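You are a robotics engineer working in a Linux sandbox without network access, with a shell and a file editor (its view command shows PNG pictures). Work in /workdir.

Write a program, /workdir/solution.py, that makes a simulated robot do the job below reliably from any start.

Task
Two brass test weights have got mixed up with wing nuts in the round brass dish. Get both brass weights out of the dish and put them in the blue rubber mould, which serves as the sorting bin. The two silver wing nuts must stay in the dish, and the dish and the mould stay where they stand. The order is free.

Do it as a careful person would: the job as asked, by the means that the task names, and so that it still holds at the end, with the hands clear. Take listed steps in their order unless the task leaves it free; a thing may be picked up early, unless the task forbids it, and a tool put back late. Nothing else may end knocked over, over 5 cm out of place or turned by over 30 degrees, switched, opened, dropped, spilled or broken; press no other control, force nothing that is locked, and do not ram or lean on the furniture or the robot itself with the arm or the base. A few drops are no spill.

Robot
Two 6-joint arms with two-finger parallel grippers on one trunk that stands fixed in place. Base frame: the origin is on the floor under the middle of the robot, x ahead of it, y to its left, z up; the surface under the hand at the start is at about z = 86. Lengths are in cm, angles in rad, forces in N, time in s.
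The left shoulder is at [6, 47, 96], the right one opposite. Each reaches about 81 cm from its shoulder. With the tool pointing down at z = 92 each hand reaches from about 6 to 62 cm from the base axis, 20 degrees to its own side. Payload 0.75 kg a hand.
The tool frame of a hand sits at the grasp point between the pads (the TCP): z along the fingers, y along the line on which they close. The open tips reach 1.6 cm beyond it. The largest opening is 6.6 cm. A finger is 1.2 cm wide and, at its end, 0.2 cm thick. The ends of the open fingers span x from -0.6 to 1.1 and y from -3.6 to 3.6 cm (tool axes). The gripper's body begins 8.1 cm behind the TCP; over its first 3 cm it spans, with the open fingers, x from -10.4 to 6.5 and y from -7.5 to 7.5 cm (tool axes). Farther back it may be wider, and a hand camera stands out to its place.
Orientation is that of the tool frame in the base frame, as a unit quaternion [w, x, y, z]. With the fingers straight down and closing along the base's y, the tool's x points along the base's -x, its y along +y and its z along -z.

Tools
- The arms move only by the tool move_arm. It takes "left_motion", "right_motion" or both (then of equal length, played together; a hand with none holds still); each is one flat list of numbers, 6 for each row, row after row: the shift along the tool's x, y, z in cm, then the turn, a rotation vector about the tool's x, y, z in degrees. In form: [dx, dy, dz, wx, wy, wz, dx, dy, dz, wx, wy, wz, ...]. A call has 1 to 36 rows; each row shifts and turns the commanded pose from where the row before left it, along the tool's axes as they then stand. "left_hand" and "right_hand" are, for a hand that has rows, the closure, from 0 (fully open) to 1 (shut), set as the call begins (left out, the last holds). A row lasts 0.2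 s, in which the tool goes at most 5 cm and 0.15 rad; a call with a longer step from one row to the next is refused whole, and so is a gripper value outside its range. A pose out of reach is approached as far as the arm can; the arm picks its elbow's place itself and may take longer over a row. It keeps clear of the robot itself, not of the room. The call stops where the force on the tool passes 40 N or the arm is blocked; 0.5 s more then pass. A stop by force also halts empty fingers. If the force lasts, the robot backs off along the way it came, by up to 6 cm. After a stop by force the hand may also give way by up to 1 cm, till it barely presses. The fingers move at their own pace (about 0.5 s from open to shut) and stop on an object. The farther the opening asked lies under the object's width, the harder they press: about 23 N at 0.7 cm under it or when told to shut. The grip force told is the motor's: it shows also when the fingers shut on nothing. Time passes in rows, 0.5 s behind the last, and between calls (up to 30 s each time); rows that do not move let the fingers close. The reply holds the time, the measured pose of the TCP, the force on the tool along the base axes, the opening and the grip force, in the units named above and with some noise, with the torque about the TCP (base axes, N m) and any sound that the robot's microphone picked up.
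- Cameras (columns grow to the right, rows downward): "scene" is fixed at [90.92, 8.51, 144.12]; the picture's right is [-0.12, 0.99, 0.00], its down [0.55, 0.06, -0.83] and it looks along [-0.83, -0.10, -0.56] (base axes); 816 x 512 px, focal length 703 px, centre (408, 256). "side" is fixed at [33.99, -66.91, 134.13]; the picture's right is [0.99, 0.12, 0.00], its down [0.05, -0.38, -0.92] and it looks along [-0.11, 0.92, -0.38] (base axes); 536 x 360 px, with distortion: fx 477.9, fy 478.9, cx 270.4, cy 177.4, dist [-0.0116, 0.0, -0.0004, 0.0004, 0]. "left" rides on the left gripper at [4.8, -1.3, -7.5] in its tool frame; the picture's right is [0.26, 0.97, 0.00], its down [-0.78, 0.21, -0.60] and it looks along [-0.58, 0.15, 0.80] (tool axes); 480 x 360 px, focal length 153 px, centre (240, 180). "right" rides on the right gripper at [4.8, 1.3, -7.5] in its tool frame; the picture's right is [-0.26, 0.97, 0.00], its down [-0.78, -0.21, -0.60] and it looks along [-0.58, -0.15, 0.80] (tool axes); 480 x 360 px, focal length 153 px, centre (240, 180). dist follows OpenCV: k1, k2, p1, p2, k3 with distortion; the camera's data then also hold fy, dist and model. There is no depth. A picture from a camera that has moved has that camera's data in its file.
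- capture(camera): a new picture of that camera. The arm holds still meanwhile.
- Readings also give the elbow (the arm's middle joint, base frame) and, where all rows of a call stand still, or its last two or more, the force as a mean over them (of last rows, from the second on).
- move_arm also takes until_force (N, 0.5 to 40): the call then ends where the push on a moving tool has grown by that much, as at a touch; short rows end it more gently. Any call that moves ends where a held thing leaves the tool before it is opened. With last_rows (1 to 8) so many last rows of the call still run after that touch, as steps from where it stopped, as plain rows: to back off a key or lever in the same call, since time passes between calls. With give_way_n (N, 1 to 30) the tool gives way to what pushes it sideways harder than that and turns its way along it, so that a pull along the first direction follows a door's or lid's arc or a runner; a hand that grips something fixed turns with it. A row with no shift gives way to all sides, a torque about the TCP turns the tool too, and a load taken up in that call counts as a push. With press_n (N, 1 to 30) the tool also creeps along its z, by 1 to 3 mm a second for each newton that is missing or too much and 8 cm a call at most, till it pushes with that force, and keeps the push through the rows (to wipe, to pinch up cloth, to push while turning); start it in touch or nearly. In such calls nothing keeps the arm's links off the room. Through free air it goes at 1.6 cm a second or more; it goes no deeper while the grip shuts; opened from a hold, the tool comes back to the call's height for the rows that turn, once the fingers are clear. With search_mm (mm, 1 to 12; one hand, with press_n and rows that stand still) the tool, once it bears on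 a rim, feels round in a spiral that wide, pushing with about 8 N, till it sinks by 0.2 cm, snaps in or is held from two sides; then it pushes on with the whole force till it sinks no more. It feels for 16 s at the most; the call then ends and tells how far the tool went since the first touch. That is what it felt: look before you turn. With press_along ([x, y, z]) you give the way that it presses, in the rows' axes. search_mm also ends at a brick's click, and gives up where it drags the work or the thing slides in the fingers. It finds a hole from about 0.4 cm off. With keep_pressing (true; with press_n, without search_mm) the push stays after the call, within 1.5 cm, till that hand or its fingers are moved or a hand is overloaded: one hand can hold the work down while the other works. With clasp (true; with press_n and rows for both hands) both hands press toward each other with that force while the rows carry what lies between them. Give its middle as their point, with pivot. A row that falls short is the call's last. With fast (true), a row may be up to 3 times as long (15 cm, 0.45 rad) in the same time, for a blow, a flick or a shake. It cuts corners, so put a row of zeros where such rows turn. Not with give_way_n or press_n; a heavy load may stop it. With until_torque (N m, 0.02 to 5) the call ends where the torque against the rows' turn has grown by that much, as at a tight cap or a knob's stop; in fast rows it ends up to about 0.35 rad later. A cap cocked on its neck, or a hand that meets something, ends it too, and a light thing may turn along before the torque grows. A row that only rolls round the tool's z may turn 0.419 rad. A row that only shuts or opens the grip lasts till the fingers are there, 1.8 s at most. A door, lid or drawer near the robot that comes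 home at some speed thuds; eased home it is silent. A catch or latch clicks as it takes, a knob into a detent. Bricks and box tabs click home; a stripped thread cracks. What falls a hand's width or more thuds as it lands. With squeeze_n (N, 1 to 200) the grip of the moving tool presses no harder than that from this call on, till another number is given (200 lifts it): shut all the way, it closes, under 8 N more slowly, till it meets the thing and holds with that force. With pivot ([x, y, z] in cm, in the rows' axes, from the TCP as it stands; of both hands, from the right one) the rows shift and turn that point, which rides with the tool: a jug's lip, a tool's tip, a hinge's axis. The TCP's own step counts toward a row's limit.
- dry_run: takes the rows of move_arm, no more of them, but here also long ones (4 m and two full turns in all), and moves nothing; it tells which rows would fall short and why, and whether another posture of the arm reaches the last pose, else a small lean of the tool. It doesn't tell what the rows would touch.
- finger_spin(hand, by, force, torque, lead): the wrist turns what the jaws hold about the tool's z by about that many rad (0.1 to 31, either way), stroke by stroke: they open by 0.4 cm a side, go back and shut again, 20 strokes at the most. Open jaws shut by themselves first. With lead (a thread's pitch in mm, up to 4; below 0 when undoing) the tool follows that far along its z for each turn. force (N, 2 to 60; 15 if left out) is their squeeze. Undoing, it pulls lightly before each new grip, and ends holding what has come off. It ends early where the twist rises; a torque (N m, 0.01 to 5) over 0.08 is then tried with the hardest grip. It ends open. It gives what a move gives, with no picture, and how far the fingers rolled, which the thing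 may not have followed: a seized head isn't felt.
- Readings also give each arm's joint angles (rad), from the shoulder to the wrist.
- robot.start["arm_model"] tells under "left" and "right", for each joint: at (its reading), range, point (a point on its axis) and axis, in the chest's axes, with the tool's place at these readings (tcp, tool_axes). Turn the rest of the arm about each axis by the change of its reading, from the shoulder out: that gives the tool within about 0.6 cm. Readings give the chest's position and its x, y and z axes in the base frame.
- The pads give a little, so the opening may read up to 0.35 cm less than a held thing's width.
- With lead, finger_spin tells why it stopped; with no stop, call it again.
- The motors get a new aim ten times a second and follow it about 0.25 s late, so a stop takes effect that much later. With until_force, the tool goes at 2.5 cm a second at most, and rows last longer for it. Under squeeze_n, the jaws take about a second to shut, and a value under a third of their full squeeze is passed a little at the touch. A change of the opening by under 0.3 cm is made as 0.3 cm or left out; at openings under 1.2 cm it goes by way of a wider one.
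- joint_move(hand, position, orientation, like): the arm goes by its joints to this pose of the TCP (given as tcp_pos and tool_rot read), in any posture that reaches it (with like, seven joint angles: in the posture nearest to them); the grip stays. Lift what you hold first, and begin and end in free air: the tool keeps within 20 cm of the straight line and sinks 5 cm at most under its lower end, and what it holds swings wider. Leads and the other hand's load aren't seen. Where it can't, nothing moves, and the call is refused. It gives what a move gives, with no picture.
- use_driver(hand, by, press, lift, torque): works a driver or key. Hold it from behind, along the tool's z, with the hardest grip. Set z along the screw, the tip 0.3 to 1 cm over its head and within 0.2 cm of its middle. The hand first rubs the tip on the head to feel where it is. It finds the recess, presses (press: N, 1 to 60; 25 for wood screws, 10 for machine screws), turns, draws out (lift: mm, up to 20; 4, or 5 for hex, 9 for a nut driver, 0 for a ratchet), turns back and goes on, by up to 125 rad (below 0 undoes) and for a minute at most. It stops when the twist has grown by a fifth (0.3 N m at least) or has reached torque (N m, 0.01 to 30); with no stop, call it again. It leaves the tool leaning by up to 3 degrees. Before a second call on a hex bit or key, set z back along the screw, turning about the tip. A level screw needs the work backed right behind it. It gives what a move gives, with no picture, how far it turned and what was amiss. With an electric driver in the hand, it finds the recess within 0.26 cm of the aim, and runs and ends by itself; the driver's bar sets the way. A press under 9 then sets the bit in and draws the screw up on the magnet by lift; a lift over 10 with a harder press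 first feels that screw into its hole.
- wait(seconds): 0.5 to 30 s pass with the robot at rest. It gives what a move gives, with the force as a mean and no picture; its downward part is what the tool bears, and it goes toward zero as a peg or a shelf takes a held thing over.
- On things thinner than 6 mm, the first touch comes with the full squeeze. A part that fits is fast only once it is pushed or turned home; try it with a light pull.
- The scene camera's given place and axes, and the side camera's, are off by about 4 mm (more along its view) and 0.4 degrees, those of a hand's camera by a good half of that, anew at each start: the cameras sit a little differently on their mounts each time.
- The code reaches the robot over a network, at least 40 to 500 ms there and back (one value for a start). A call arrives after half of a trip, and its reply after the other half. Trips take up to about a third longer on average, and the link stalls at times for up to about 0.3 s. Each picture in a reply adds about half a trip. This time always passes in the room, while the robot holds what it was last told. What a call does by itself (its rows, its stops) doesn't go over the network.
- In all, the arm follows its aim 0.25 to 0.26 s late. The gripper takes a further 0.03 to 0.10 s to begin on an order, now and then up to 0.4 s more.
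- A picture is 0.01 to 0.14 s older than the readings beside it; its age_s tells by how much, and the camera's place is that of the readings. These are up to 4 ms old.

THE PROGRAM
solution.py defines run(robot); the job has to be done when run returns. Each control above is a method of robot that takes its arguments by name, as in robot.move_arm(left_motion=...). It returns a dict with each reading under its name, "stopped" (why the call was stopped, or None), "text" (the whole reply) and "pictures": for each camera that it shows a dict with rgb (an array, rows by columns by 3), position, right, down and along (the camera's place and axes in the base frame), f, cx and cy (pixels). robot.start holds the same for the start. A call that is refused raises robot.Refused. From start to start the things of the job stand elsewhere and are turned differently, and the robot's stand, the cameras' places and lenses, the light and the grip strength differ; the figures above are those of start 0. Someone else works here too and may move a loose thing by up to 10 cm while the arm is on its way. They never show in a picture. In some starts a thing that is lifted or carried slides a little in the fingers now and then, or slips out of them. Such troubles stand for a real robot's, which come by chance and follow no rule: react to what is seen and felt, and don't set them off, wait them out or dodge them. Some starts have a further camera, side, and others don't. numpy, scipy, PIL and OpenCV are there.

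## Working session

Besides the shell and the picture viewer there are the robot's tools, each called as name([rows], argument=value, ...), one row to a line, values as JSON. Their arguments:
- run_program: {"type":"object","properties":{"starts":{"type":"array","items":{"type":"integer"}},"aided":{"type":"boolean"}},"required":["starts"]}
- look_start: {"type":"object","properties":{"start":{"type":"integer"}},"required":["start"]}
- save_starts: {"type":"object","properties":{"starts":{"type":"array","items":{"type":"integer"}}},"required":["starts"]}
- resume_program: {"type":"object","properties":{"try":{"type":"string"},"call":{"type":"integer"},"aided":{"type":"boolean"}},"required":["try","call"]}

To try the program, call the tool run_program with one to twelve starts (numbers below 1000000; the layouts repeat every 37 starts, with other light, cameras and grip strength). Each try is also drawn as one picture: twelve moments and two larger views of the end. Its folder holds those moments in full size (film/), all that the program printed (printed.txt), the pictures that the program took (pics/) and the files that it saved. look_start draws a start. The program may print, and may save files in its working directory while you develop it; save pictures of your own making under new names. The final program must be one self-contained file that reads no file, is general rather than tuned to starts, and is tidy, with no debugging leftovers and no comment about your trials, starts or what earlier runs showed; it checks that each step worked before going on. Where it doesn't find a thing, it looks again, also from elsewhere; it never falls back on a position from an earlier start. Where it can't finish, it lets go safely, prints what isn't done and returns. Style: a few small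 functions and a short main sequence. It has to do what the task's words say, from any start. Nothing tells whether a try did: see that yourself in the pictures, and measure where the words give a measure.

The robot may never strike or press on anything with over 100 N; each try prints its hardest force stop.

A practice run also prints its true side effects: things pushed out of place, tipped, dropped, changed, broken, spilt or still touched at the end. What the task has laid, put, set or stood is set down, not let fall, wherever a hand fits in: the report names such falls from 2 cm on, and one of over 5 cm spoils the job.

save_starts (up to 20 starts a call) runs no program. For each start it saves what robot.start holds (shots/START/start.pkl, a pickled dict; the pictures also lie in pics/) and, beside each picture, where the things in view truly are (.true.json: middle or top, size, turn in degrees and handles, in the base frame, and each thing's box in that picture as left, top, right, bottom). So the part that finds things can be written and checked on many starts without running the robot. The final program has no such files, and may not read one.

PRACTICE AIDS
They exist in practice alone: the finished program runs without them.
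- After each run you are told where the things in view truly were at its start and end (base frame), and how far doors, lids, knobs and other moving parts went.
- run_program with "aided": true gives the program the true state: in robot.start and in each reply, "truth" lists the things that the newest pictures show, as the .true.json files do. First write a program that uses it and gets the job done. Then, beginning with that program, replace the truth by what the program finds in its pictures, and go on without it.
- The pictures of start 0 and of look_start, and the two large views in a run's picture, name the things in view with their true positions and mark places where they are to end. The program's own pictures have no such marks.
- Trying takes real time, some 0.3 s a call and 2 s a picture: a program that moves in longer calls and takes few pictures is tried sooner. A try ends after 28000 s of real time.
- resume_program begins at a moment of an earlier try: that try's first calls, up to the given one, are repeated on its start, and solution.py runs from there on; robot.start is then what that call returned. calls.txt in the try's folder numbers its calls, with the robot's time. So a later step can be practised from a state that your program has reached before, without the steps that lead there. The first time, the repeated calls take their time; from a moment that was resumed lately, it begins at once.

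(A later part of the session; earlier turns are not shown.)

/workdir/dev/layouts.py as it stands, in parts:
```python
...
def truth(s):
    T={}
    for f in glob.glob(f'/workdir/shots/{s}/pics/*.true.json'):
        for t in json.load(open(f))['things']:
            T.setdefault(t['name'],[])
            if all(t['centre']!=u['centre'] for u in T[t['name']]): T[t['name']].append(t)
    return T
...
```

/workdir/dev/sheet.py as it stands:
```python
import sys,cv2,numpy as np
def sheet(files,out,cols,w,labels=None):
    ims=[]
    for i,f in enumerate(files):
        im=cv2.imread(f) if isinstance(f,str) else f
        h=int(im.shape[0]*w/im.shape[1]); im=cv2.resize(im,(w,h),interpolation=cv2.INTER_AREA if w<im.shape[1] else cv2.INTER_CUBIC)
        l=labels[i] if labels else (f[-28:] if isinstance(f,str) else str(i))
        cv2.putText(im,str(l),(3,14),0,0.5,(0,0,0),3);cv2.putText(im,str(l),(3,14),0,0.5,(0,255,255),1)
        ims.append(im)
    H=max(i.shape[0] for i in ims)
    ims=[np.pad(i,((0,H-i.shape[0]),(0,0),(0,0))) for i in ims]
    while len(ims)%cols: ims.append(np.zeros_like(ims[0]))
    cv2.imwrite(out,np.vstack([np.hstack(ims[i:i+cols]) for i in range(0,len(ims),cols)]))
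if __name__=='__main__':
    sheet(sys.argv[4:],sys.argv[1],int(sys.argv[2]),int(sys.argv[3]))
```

View /workdir/runs/004_start3/film.png

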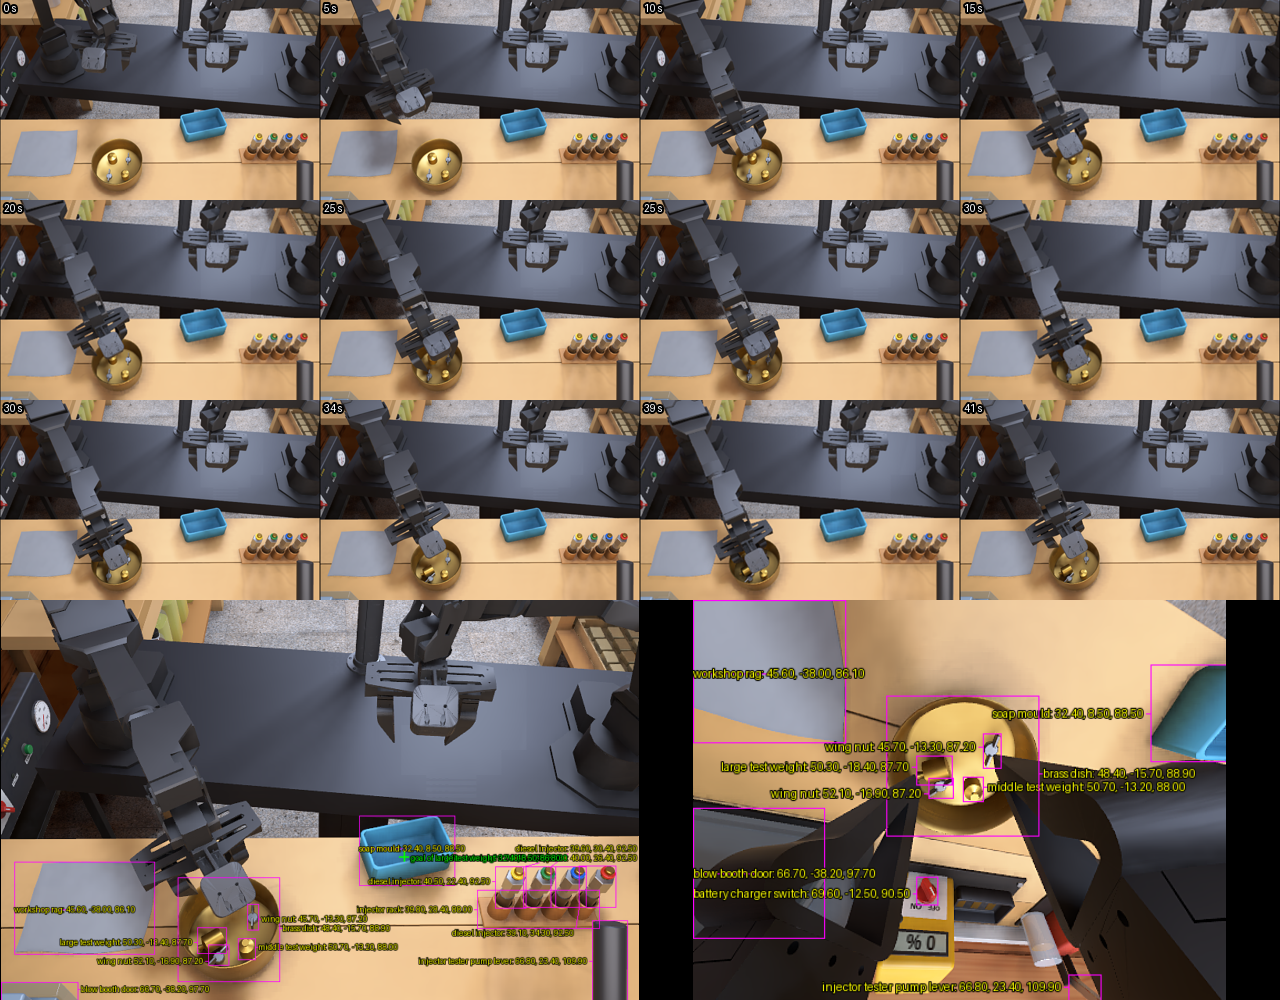

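```bash
cd /workdir/runs/004_start3; python3 ../../dev/sheet.py ../../dev/a.png 3 660 pics/0{05,10,12,33,37,39,43,45,50}_right.png; grep -n "fall short" printed.txt; grep -A25 "^close" printed.txt
```

```text
51:{'stopped': None, 'text': 'right hand would fall short: row 6, 7, 8 (row 6: the arm is stretched; short by 0.8 cm and 0.0 rad; no clear posture reaches the last pose from here; it does with the tool turned by [0.314, -0.419, 0.0] rad about the base axes)', 'right hand would fall short': 'row 6, 7, 8 (row 6: the arm is stretched; short by 0.8 cm and 0.0 rad; no clear posture reaches the last pose from here; it does with the tool turned by [0.314, -0.419, 0.0] rad about the base axes)', 'truth': [{'name': 'middle test weight', 'centre': [50.8, -12.6, 88.0], 'size': [2.2, 2.2, 3.2], 'yaw': 7.0, 'tilt': 0, 'foot_top_z': [86.4, 89.6]}, {'name': 'soap mould', 'centre': [32.4, 8.5, 88.5], 'size': [13.0, 7.5, 5.0], 'yaw': -70.0, 'tilt': 0, 'foot_top_z': [86.0, 91.0]}, {'name': 'large test weight', 'centre': [46.3, -17.2, 88.2], 'size': [2.6, 2.6, 3.6], 'yaw': 7.0, 'tilt': 0, 'foot_top_z': [86.4, 90.0]}, {'name': 'brass dish', 'centre': [48.6, -14.9, 88.9], 'size': [13.8, 13.5, 5.7], 'yaw': 7.0, 'tilt': 0, 'foot_top_z': [86.0, 91.7]}, {'name': 'wing nut', 'centre': [51.3, -17.1, 87.2], 'size': [3.5, 1.6, 1.7], 'yaw': 7.0, 'tilt': 0, 'foot_top_z': [86.4, 88.1]}, {'name': 'wing nut', 'centre': [45.8, -12.7, 87.2], 'size': [3.5, 1.6, 1.7], 'yaw': 7.0, 'tilt': 0, 'foot_top_z': [86.4, 88.1]}, {'name': 'battery charger switch', 'centre': [69.6, -12.5, 90.5], 'handles': [[68.8, -12.6, 90.5]], 'moves': 'turns', 'axis': [0.99, 0.11, 0.0], 'pivot': [70.6, -12.4, 90.5], 'now': -0.0, 'shut_open': [0.0, 70.0]}, {'name': 'diesel injector', 'centre': [40.5, 22.4, 92.5], 'size': [2.3, 2.7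, 11.1], 'yaw': 7.0, 'tilt': 0, 'foot_top_z': [87.0, 98.1]}, {'name': 'workshop rag', 'centre': [45.6, -38.0, 86.1], 'corners': [[51.5, -28.4, 86.1], [36.9, -30.7, 86.2], [39.5, -48.2, 86.1], [54.0, -45.9, 86.1]], 'top_z': 86.2, 'own_corners': [[39.5, -48.2, 86.1], [54.0, -45.9, 86.1], [51.5, -28.4, 86.1], [36.9, -30.7, 86.2]], 'lies_open': 1.0}, {'name': 'diesel injector', 'centre': [40.0, 26.4, 92.5], 'size': [2.3, 2.7, 11.1], 'yaw': 7.0, 'tilt': 0, 'foot_top_z': [87.0, 98.1]}, {'name': 'blow booth door', 'centre': [66.7, -38.2, 97.7], 'handles': [[63.6, -47.4, 97.7]], 'moves': 'turns', 'axis': [0.0, 0.0, -1.0], 'pivot': [64.7, -26.1, 97.7], 'now': 0.0, 'shut_open': [0.0, 105.0]}, {'name': 'diesel injector', 'centre': [39.6, 30.4, 92.5], 'size': [2.3, 2.7, 11.1], 'yaw': 7.0, 'tilt': 0, 'foot_top_z': [87.0, 98.1]}, {'name': 'injector rack', 'centre': [39.8, 28.4, 88.0], 'size': [5.0, 17.0, 4.1], 'yaw': 7.0, 'tilt': 0, 'foot_top_z': [86.0, 90.1]}, {'name': 'diesel injector', 'centre': [39.1, 34.3, 92.5], 'size': [2.3, 2.7, 11.1], 'yaw': 7.0, 'tilt': 0, 'foot_top_z': [87.0, 98.1]}, {'name': 'injector tester pump lever', 'centre': [66.8, 23.4, 109.9], 'handles': [[61.7, 22.8, 114.2]], 'moves': 'turns', 'axis': [0.11, -0.99, 0.0], 'pivot': [81.4, 25.1, 97.5], 'now': -0.0, 'shut_open': [0.0, 40.0]}], 'pictures': {}}
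close t 31.3 err [-0.22  0.    1.34] [ 0.1  0.6 -0.2] F [-13.6, -8.5, 0.3] None [] [0.637, 0.501, 0.0, 1.365, 0.007, 1.197, 0.0]
clock: 31.3
left_tcp_pos: [28.0, 7.83, 109.48]
left_tool_rot: [-0.003, 0.0, 1.0, 0.006]
left_wrist_force: [-4.8, 9.1, -6.9]
left_mean force: [-4.38, 9.17, -6.95]
left_ft_torque: [-0.37, -0.15, -0.02]
left_gripper_width: 6.59
left_gripper_force: 0.0
left_joint angles: [1.059, 0.36, 0.0, 0.958, 0.0, 1.836, 1.058]
left_elbow: [13.9, 32.9, 122.01]
right_tcp_pos: [46.08, -17.2, 90.84]
right_tool_rot: [0.037, -0.311, 0.949, 0.016]
right_wrist_force: [-13.6, -8.5, 0.3]
right_mean force: [-9.91, -6.72, -0.76]
right_ft_torque: [0.13, -0.33, 0.0]
right_gripper_width: 0.84
right_gripper_force: 32.7
right_joint angles: [0.637, 0.501, 0.0, 1.365, 0.007, 1.197, 0.0]
right_elbow: [21.79, -35.29, 119.52]
right joints allow a turn about the tool's z of: [2.967, -2.967]
chest position: [0.02, 0.01, 96.01]
chest axes: [[1.0, 0.0, 0.0], [0.0, 1.0, 0.0], [0.0, 0.0, 1.0]]
up t 33.7 err [-0.08  0.13 -0.41] [-0.9  2.2 -0.1] F [-3.1, -0.9, -1.6] stopped in row 5 (right hand): the held thing left the tool; the commanded pose is now the measured one [] [0.635, 0.487, 0.0, 1.159, 0.012, 1.45, -0.003]
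clock: 33.7
left_tcp_pos: [28.0, 7.83, 109.48]
```

View /workdir/dev/a.png

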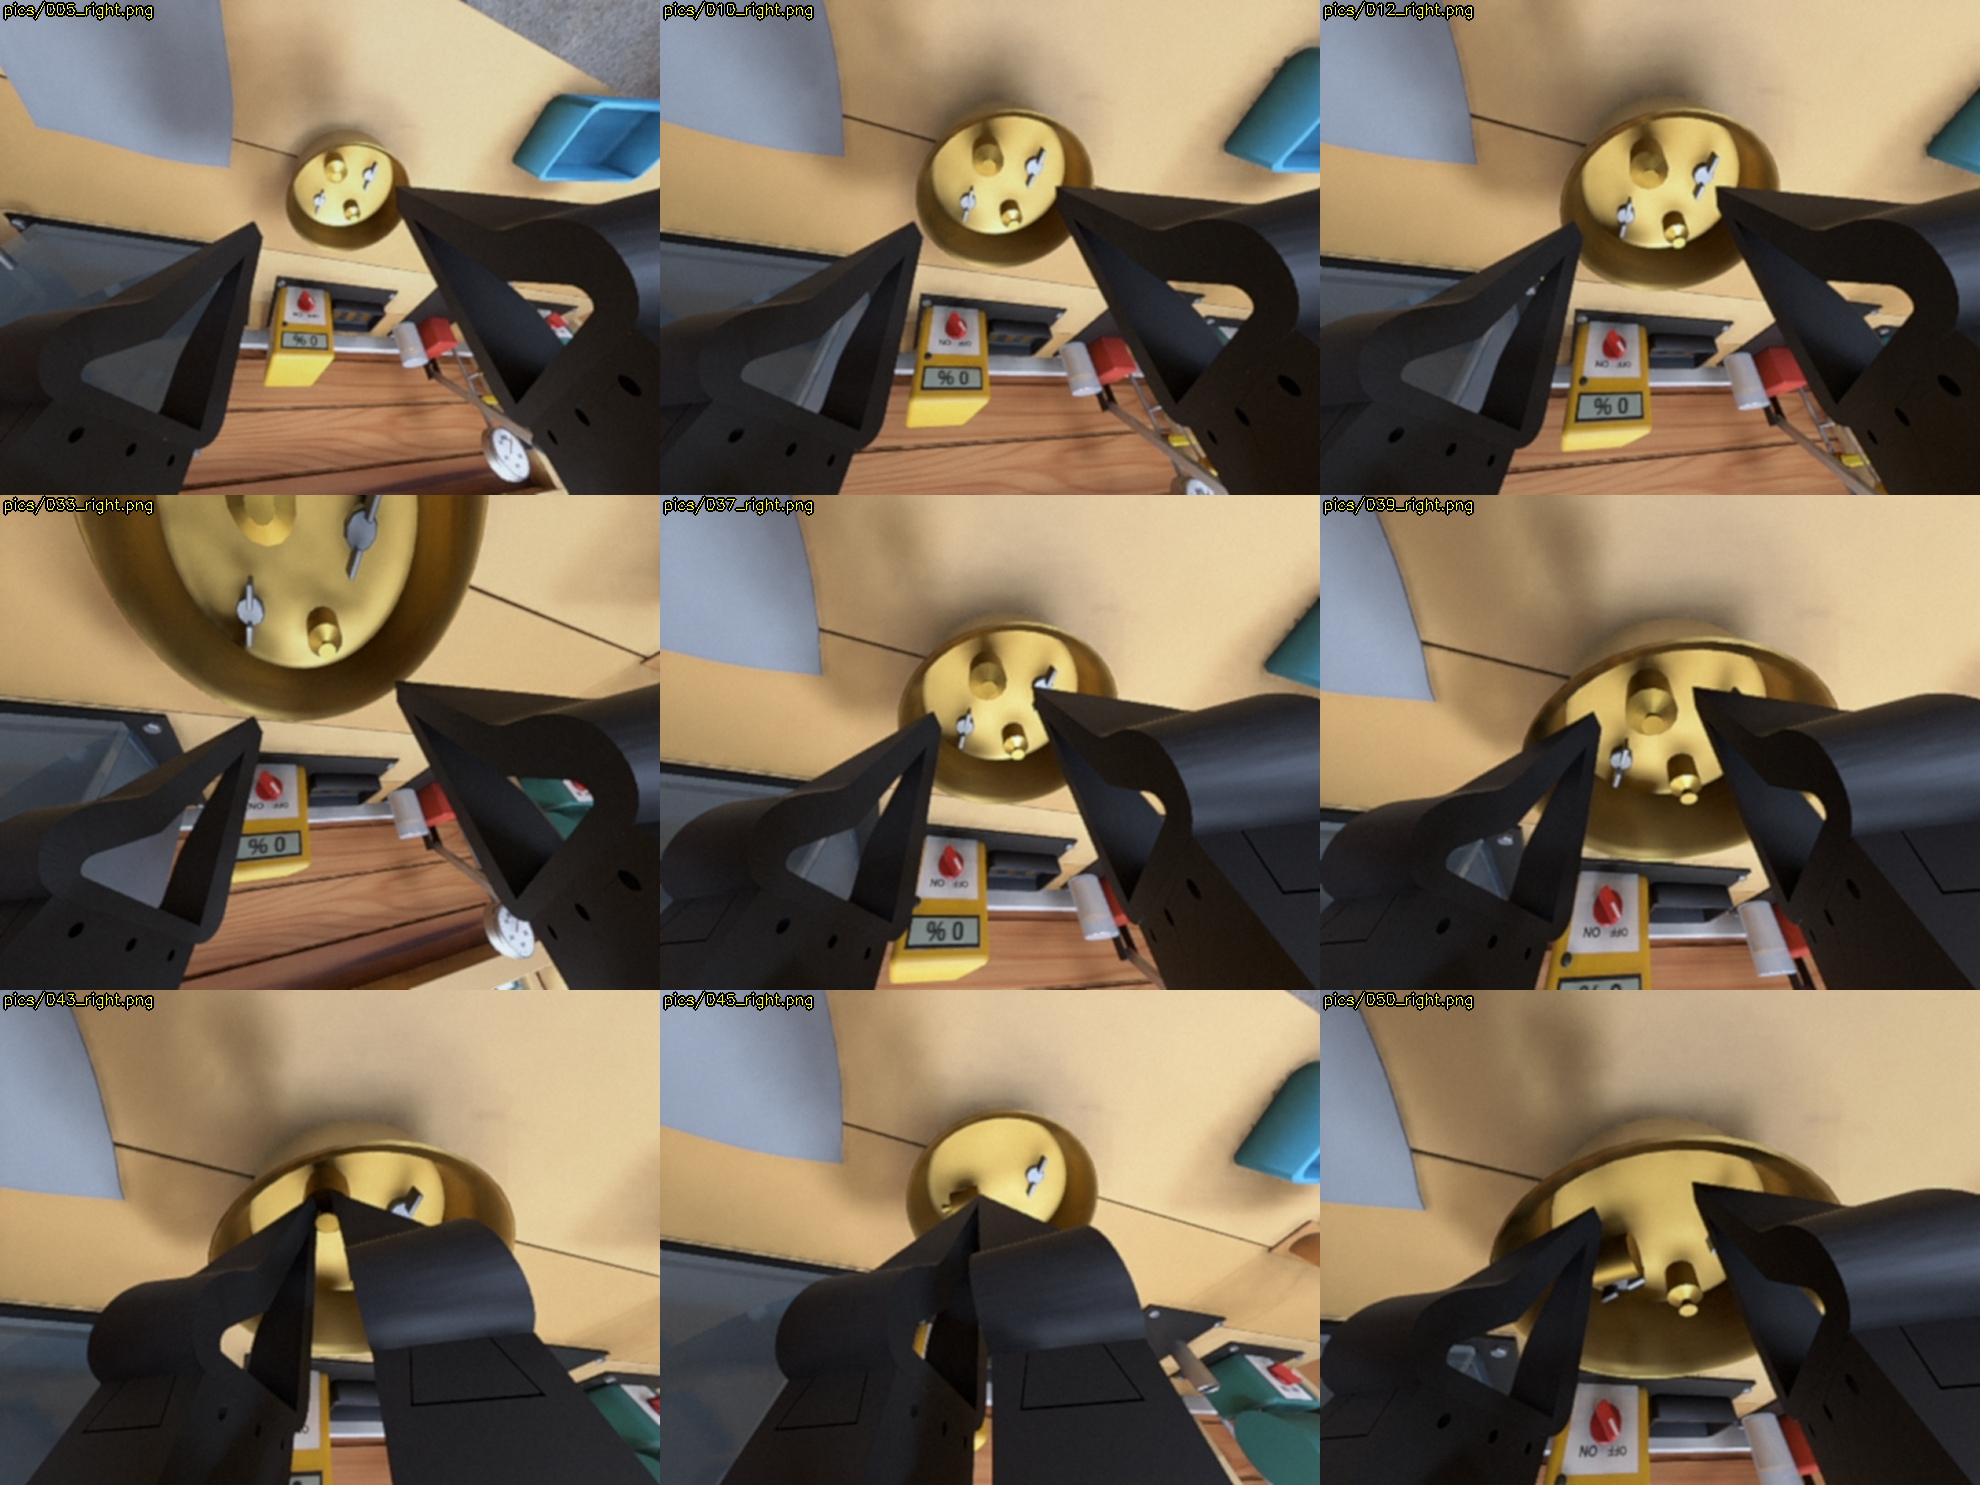

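```bash
cd /workdir; cat > dev/util.py <<'E'
import sys; sys.path.insert(0,'/workdir/dev')
from sheet import sheet
from layouts import truth
import json,cv2,numpy as np,pickle,glob,os
from scipy.spatial.transform import Rotation as Rot
def proj(p,X):
    d=np.asarray(X,float)-p['position']
    z=d@p['along']
    return np.stack([p['cx']+p['f']*(d@p['right'])/z,p['cy']+p['f']*(d@p['down'])/z],-1)
def start(s): return pickle.load(open(f'/workdir/shots/{s}/start.pkl','rb'))
def circle(c,r,z,n=90):
    a=np.linspace(0,2*np.pi,n); return np.stack([c[0]+r*np.cos(a),c[1]+r*np.sin(a),np.full(n,z)],1)
def zoom(p,X,half,k,curves=(),col=(0,0,255)):
    u,v=np.round(proj(p,X)).astype(int)
    im=np.pad(p['rgb'][:,:,::-1],((400,400),(400,400),(0,0)))[v+400-half:v+400+half,u+400-half:u+400+half]
    im=cv2.resize(im,None,fx=k,fy=k,interpolation=cv2.INTER_CUBIC)
    for c in curves:
        q=(proj(p,c)-[u-half,v-half]+0.5)*k-0.5
        for a in q: cv2.circle(im,(int(round(a[0])),int(round(a[1]))),1,col,-1)
    return im
E
python3 - <<'E'
import sys; sys.path.insert(0,'/workdir/dev')
from util import *
ims=[]
for s,c in ((0,'scene'),(15,'scene'),(19,'scene'),(7,'scene'),(29,'scene'),(33,'scene')):
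    p=start(s)['pictures'][c];T=truth(s);L=np.array(T['large test weight'][0]['centre'])
    ims.append(zoom(p,L,26,12))
    print(s,np.degrees(np.arcsin((p['position']-L)[2]/np.linalg.norm(p['position']-L))),np.linalg.norm(p['position']-L),p['f'],(L-p['position'])@p['along'])
for s,c in ((0,'scene'),(12,'scene'),(7,'side')):
    p=start(s)['pictures'][c];T=truth(s);L=np.array(T['soap mould'][0]['centre'])
    ims.append(zoom(p,L,78,4))
sheet(ims,'dev/a.png',3,624)
E
```

```text
0 44.44630054138128 79.85828009668127 703.4 77.61175000000001
15 52.86473622799716 73.05454742861664 662.5 70.010887
19 51.415995901662754 76.69235359538786 703.4 74.07597100000001
7 49.67028222714116 74.59996916889442 691.9 70.486936
29 43.58724261771142 89.41802782437107 703.4 83.4395
33 56.97332677950347 77.18117063118439 703.4 74.010251
```

View /workdir/dev/a.png

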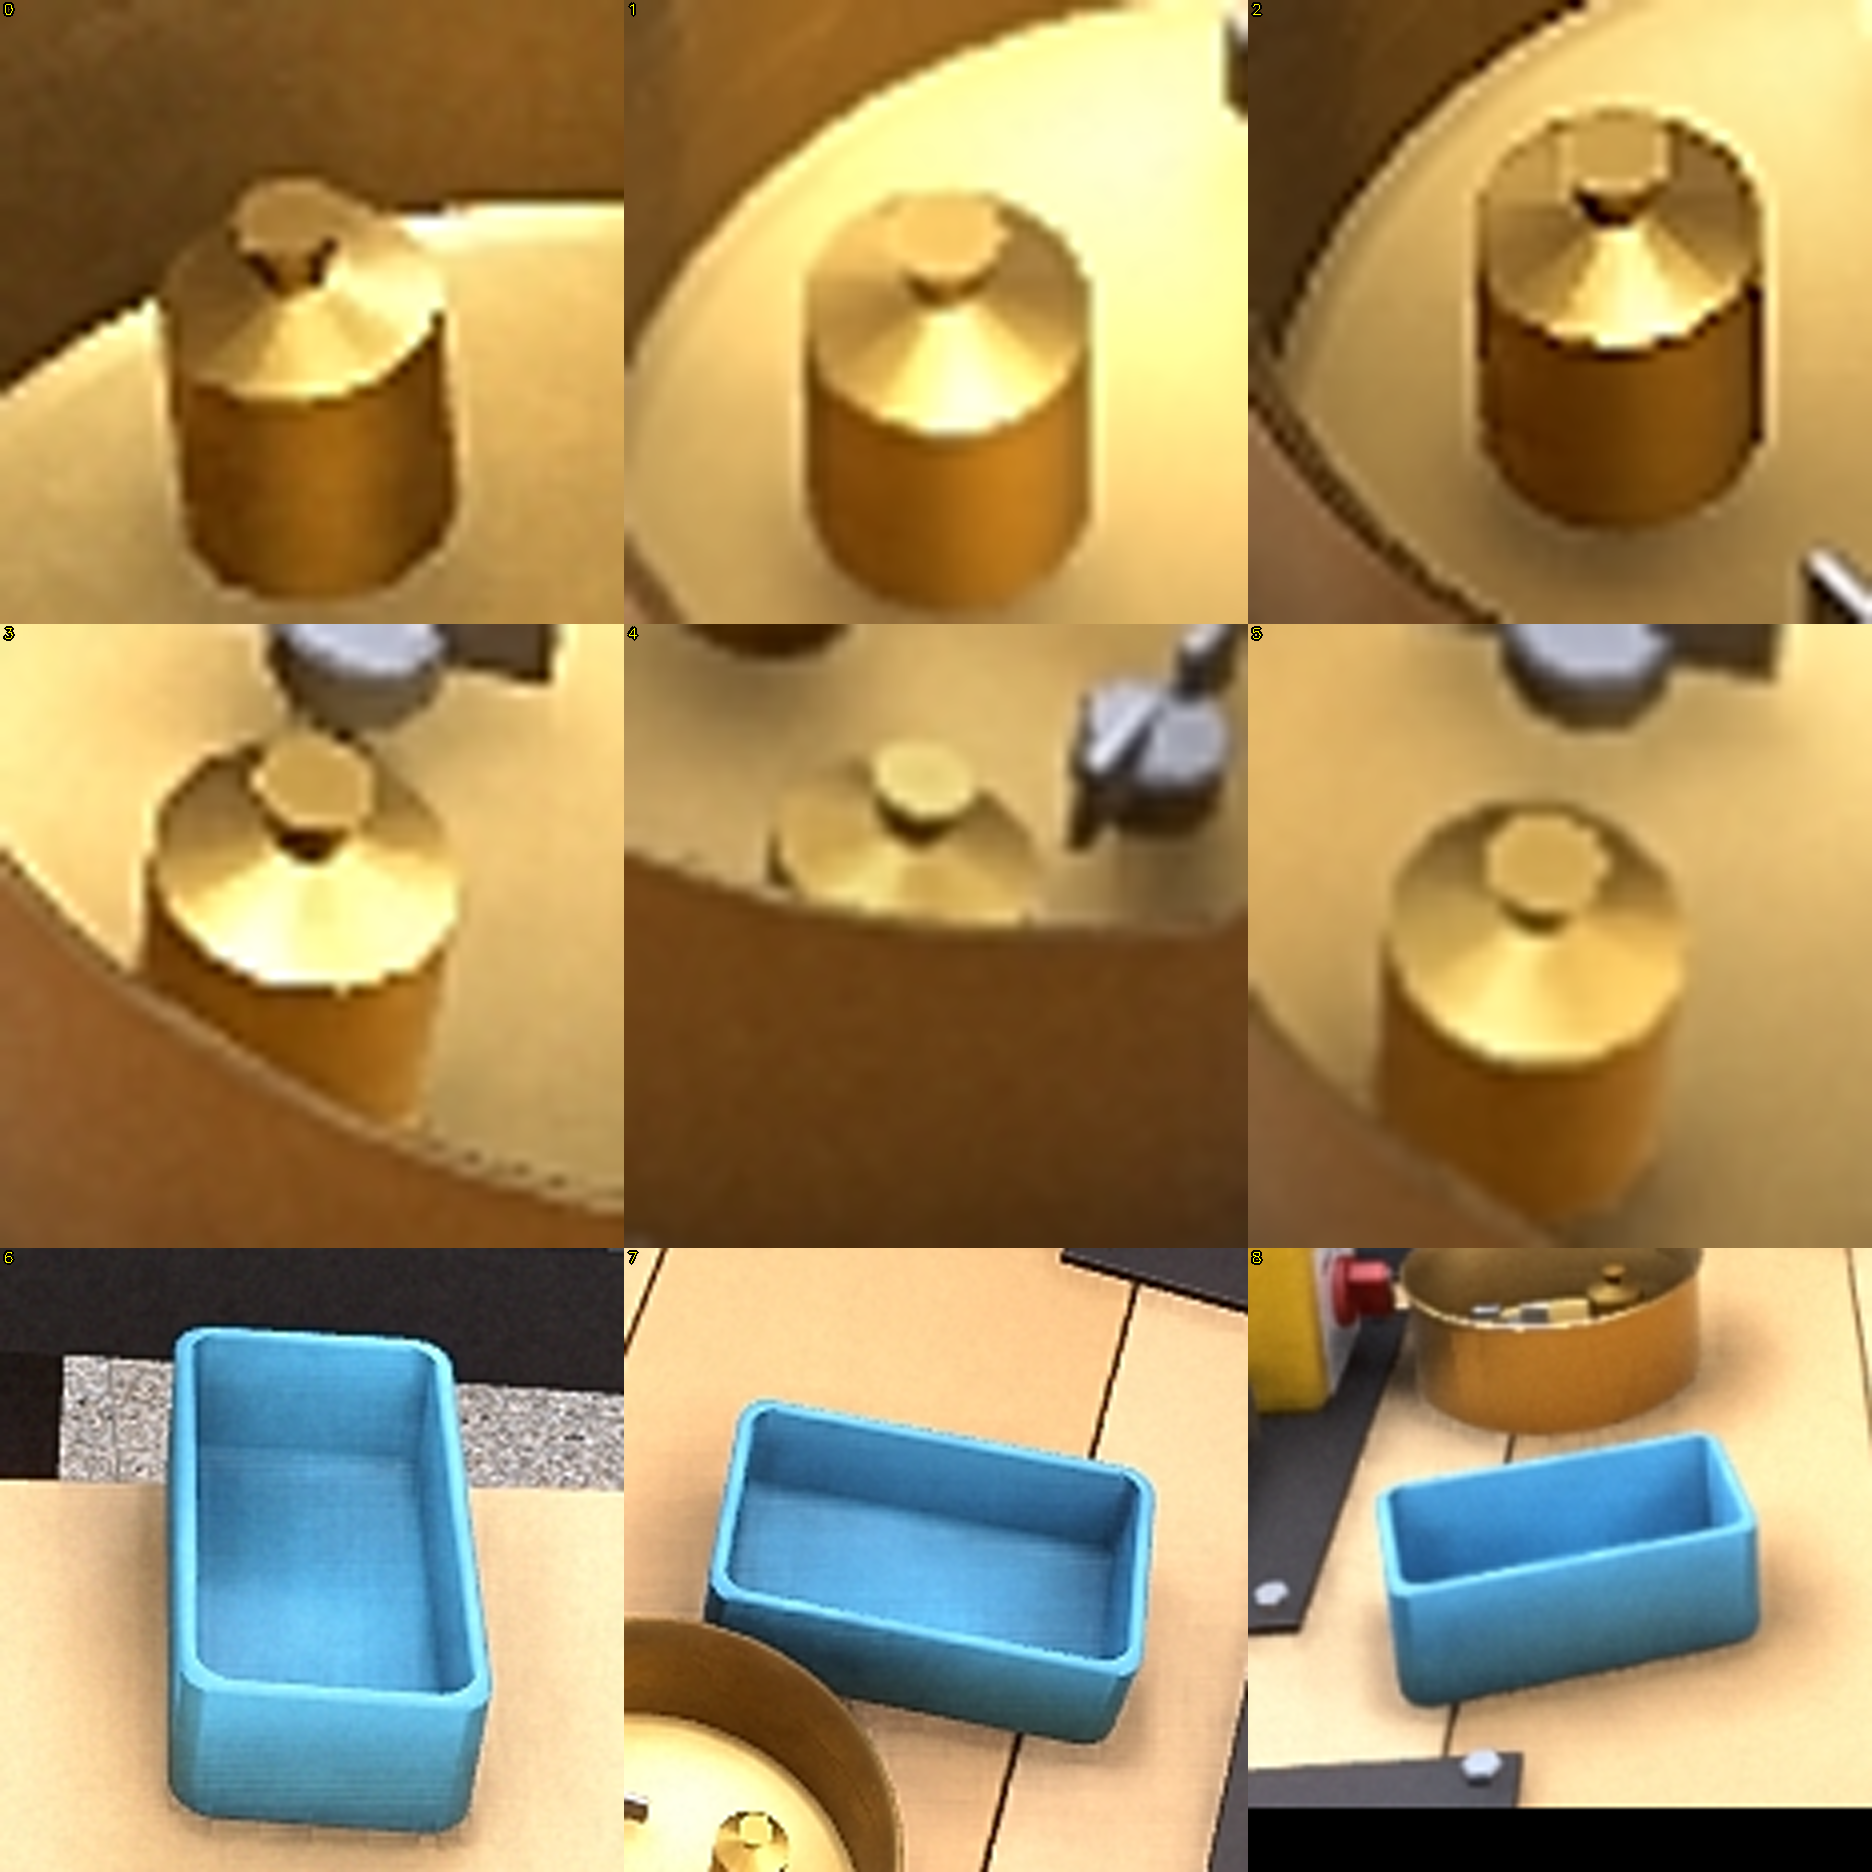

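```bash
cd /workdir; cat > solution.py <<'E'
import numpy as np, pickle, time
from scipy.spatial.transform import Rotation as Rot
SH={'left':np.array([6,47,96.]),'right':np.array([6,-47,96.])}
def pose(r,h):
    w,x,y,z=r[h+'_tool_rot']
    return np.array(r[h+'_tcp_pos'],float),Rot.from_quat([x,y,z,w]).as_matrix()
def ori(yaw,pitch):
    return (Rot.from_euler('z',yaw,degrees=True)*Rot.from_euler('y',180-pitch,degrees=True)).as_matrix()
def rows(p0,R0,p1,R1,step=2.0,astep=0.12):
    rv=Rot.from_matrix(R0.T@R1).as_rotvec()
    n=int(max(1,np.ceil(np.linalg.norm(p1-p0)/step),np.ceil(np.linalg.norm(rv)/astep)))
    out=[];R=R0
    for i in range(n):
        out+=list(R.T@(p1-p0)/n)+list(np.degrees(rv/n))
        R=R@Rot.from_rotvec(rv/n).as_matrix()
    return [float(v) for v in out]
def reach(h,p,yaw,pitch):
    while np.linalg.norm(p-20*ori(yaw,pitch)[:,2]-SH[h])>59.3 and pitch<60: pitch+=2
    return ori(yaw,pitch)
def run(robot):
    log=[]
    s=robot.start
    T={t['name']:t for t in s['truth']}
    rng=np.random.default_rng(int(abs(s['right_tcp_pos'][0])*1000))
    cmd={h:list(pose(s,h)) for h in SH}
    def go(h,p,R,tag,**k):
        p=np.array(p,float)
        r=robot.move_arm(**{h+'_motion':rows(*cmd[h],p,R)},**k)
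        cmd[h]=[p,R]
        if r['stopped']: print(tag,r['stopped']); cmd[h]=list(pose(r,h))
        log.append(dict(kind='move',tag=tag,hand=h,cmd=(p,R),r=r)); return r
    def cap(c,tag):
        r=robot.capture(camera=c); log.append(dict(kind='cap',tag=tag,hand=c,r=r)); return r
    L=np.array(T['large test weight']['centre']);M=np.array(T['middle test weight']['centre']);B=np.array(T['soap mould']['centre'])
    D=(L+M)/2
    for name,C in (('dish',D),('mould',B)):
        h=min(SH,key=lambda h:np.linalg.norm(SH[h]-C))
        home=pose(s,h); sg=1 if h=='left' else -1
        o='left' if h=='right' else 'right'
        go(o,[28,-sg*30,112],ori(sg*30,0),'park')
        az=np.degrees(np.arctan2(*(C-SH[h])[1::-1]))
        u=np.array([np.cos(np.radians(az)),np.sin(np.radians(az)),0])
        p=np.array([*(C-4*u)[:2],105]); go(h,p,reach(h,p,az,8),'high'); cap(h,name)
        for i,X in enumerate((L,M) if name=='dish' else (B,)):
            yaw=az+rng.uniform(-25,25)
            p=np.array([*(X-1*u)[:2],100.]); R=reach(h,p,yaw,rng.uniform(0,15)); go(h,p,R,'mid',**{h+'_hand':0.25}); cap(h,name)
            for z in (97,94):
                p=np.array([*X[:2],z]); R=reach(h,p,yaw,rng.uniform(0,15)) if z==97 else R; go(h,p,R,'low'); cap(h,name)
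            p0=p+[0,0,2.5]-u
            for k in range(8):
                go(h,p0+rng.normal(size=3)*[0.7,0.7,0.7],R,'small')
            go(h,p+[0,0,5]-2*u,R,'up'); cap(h,name)
        cap('scene',name)
        go(h,[28,sg*30,112],ori(-sg*30,0),'park')
    pickle.dump(dict(start=s,log=log),open('log.pkl','wb'))
E
```

```text
(no output)
```

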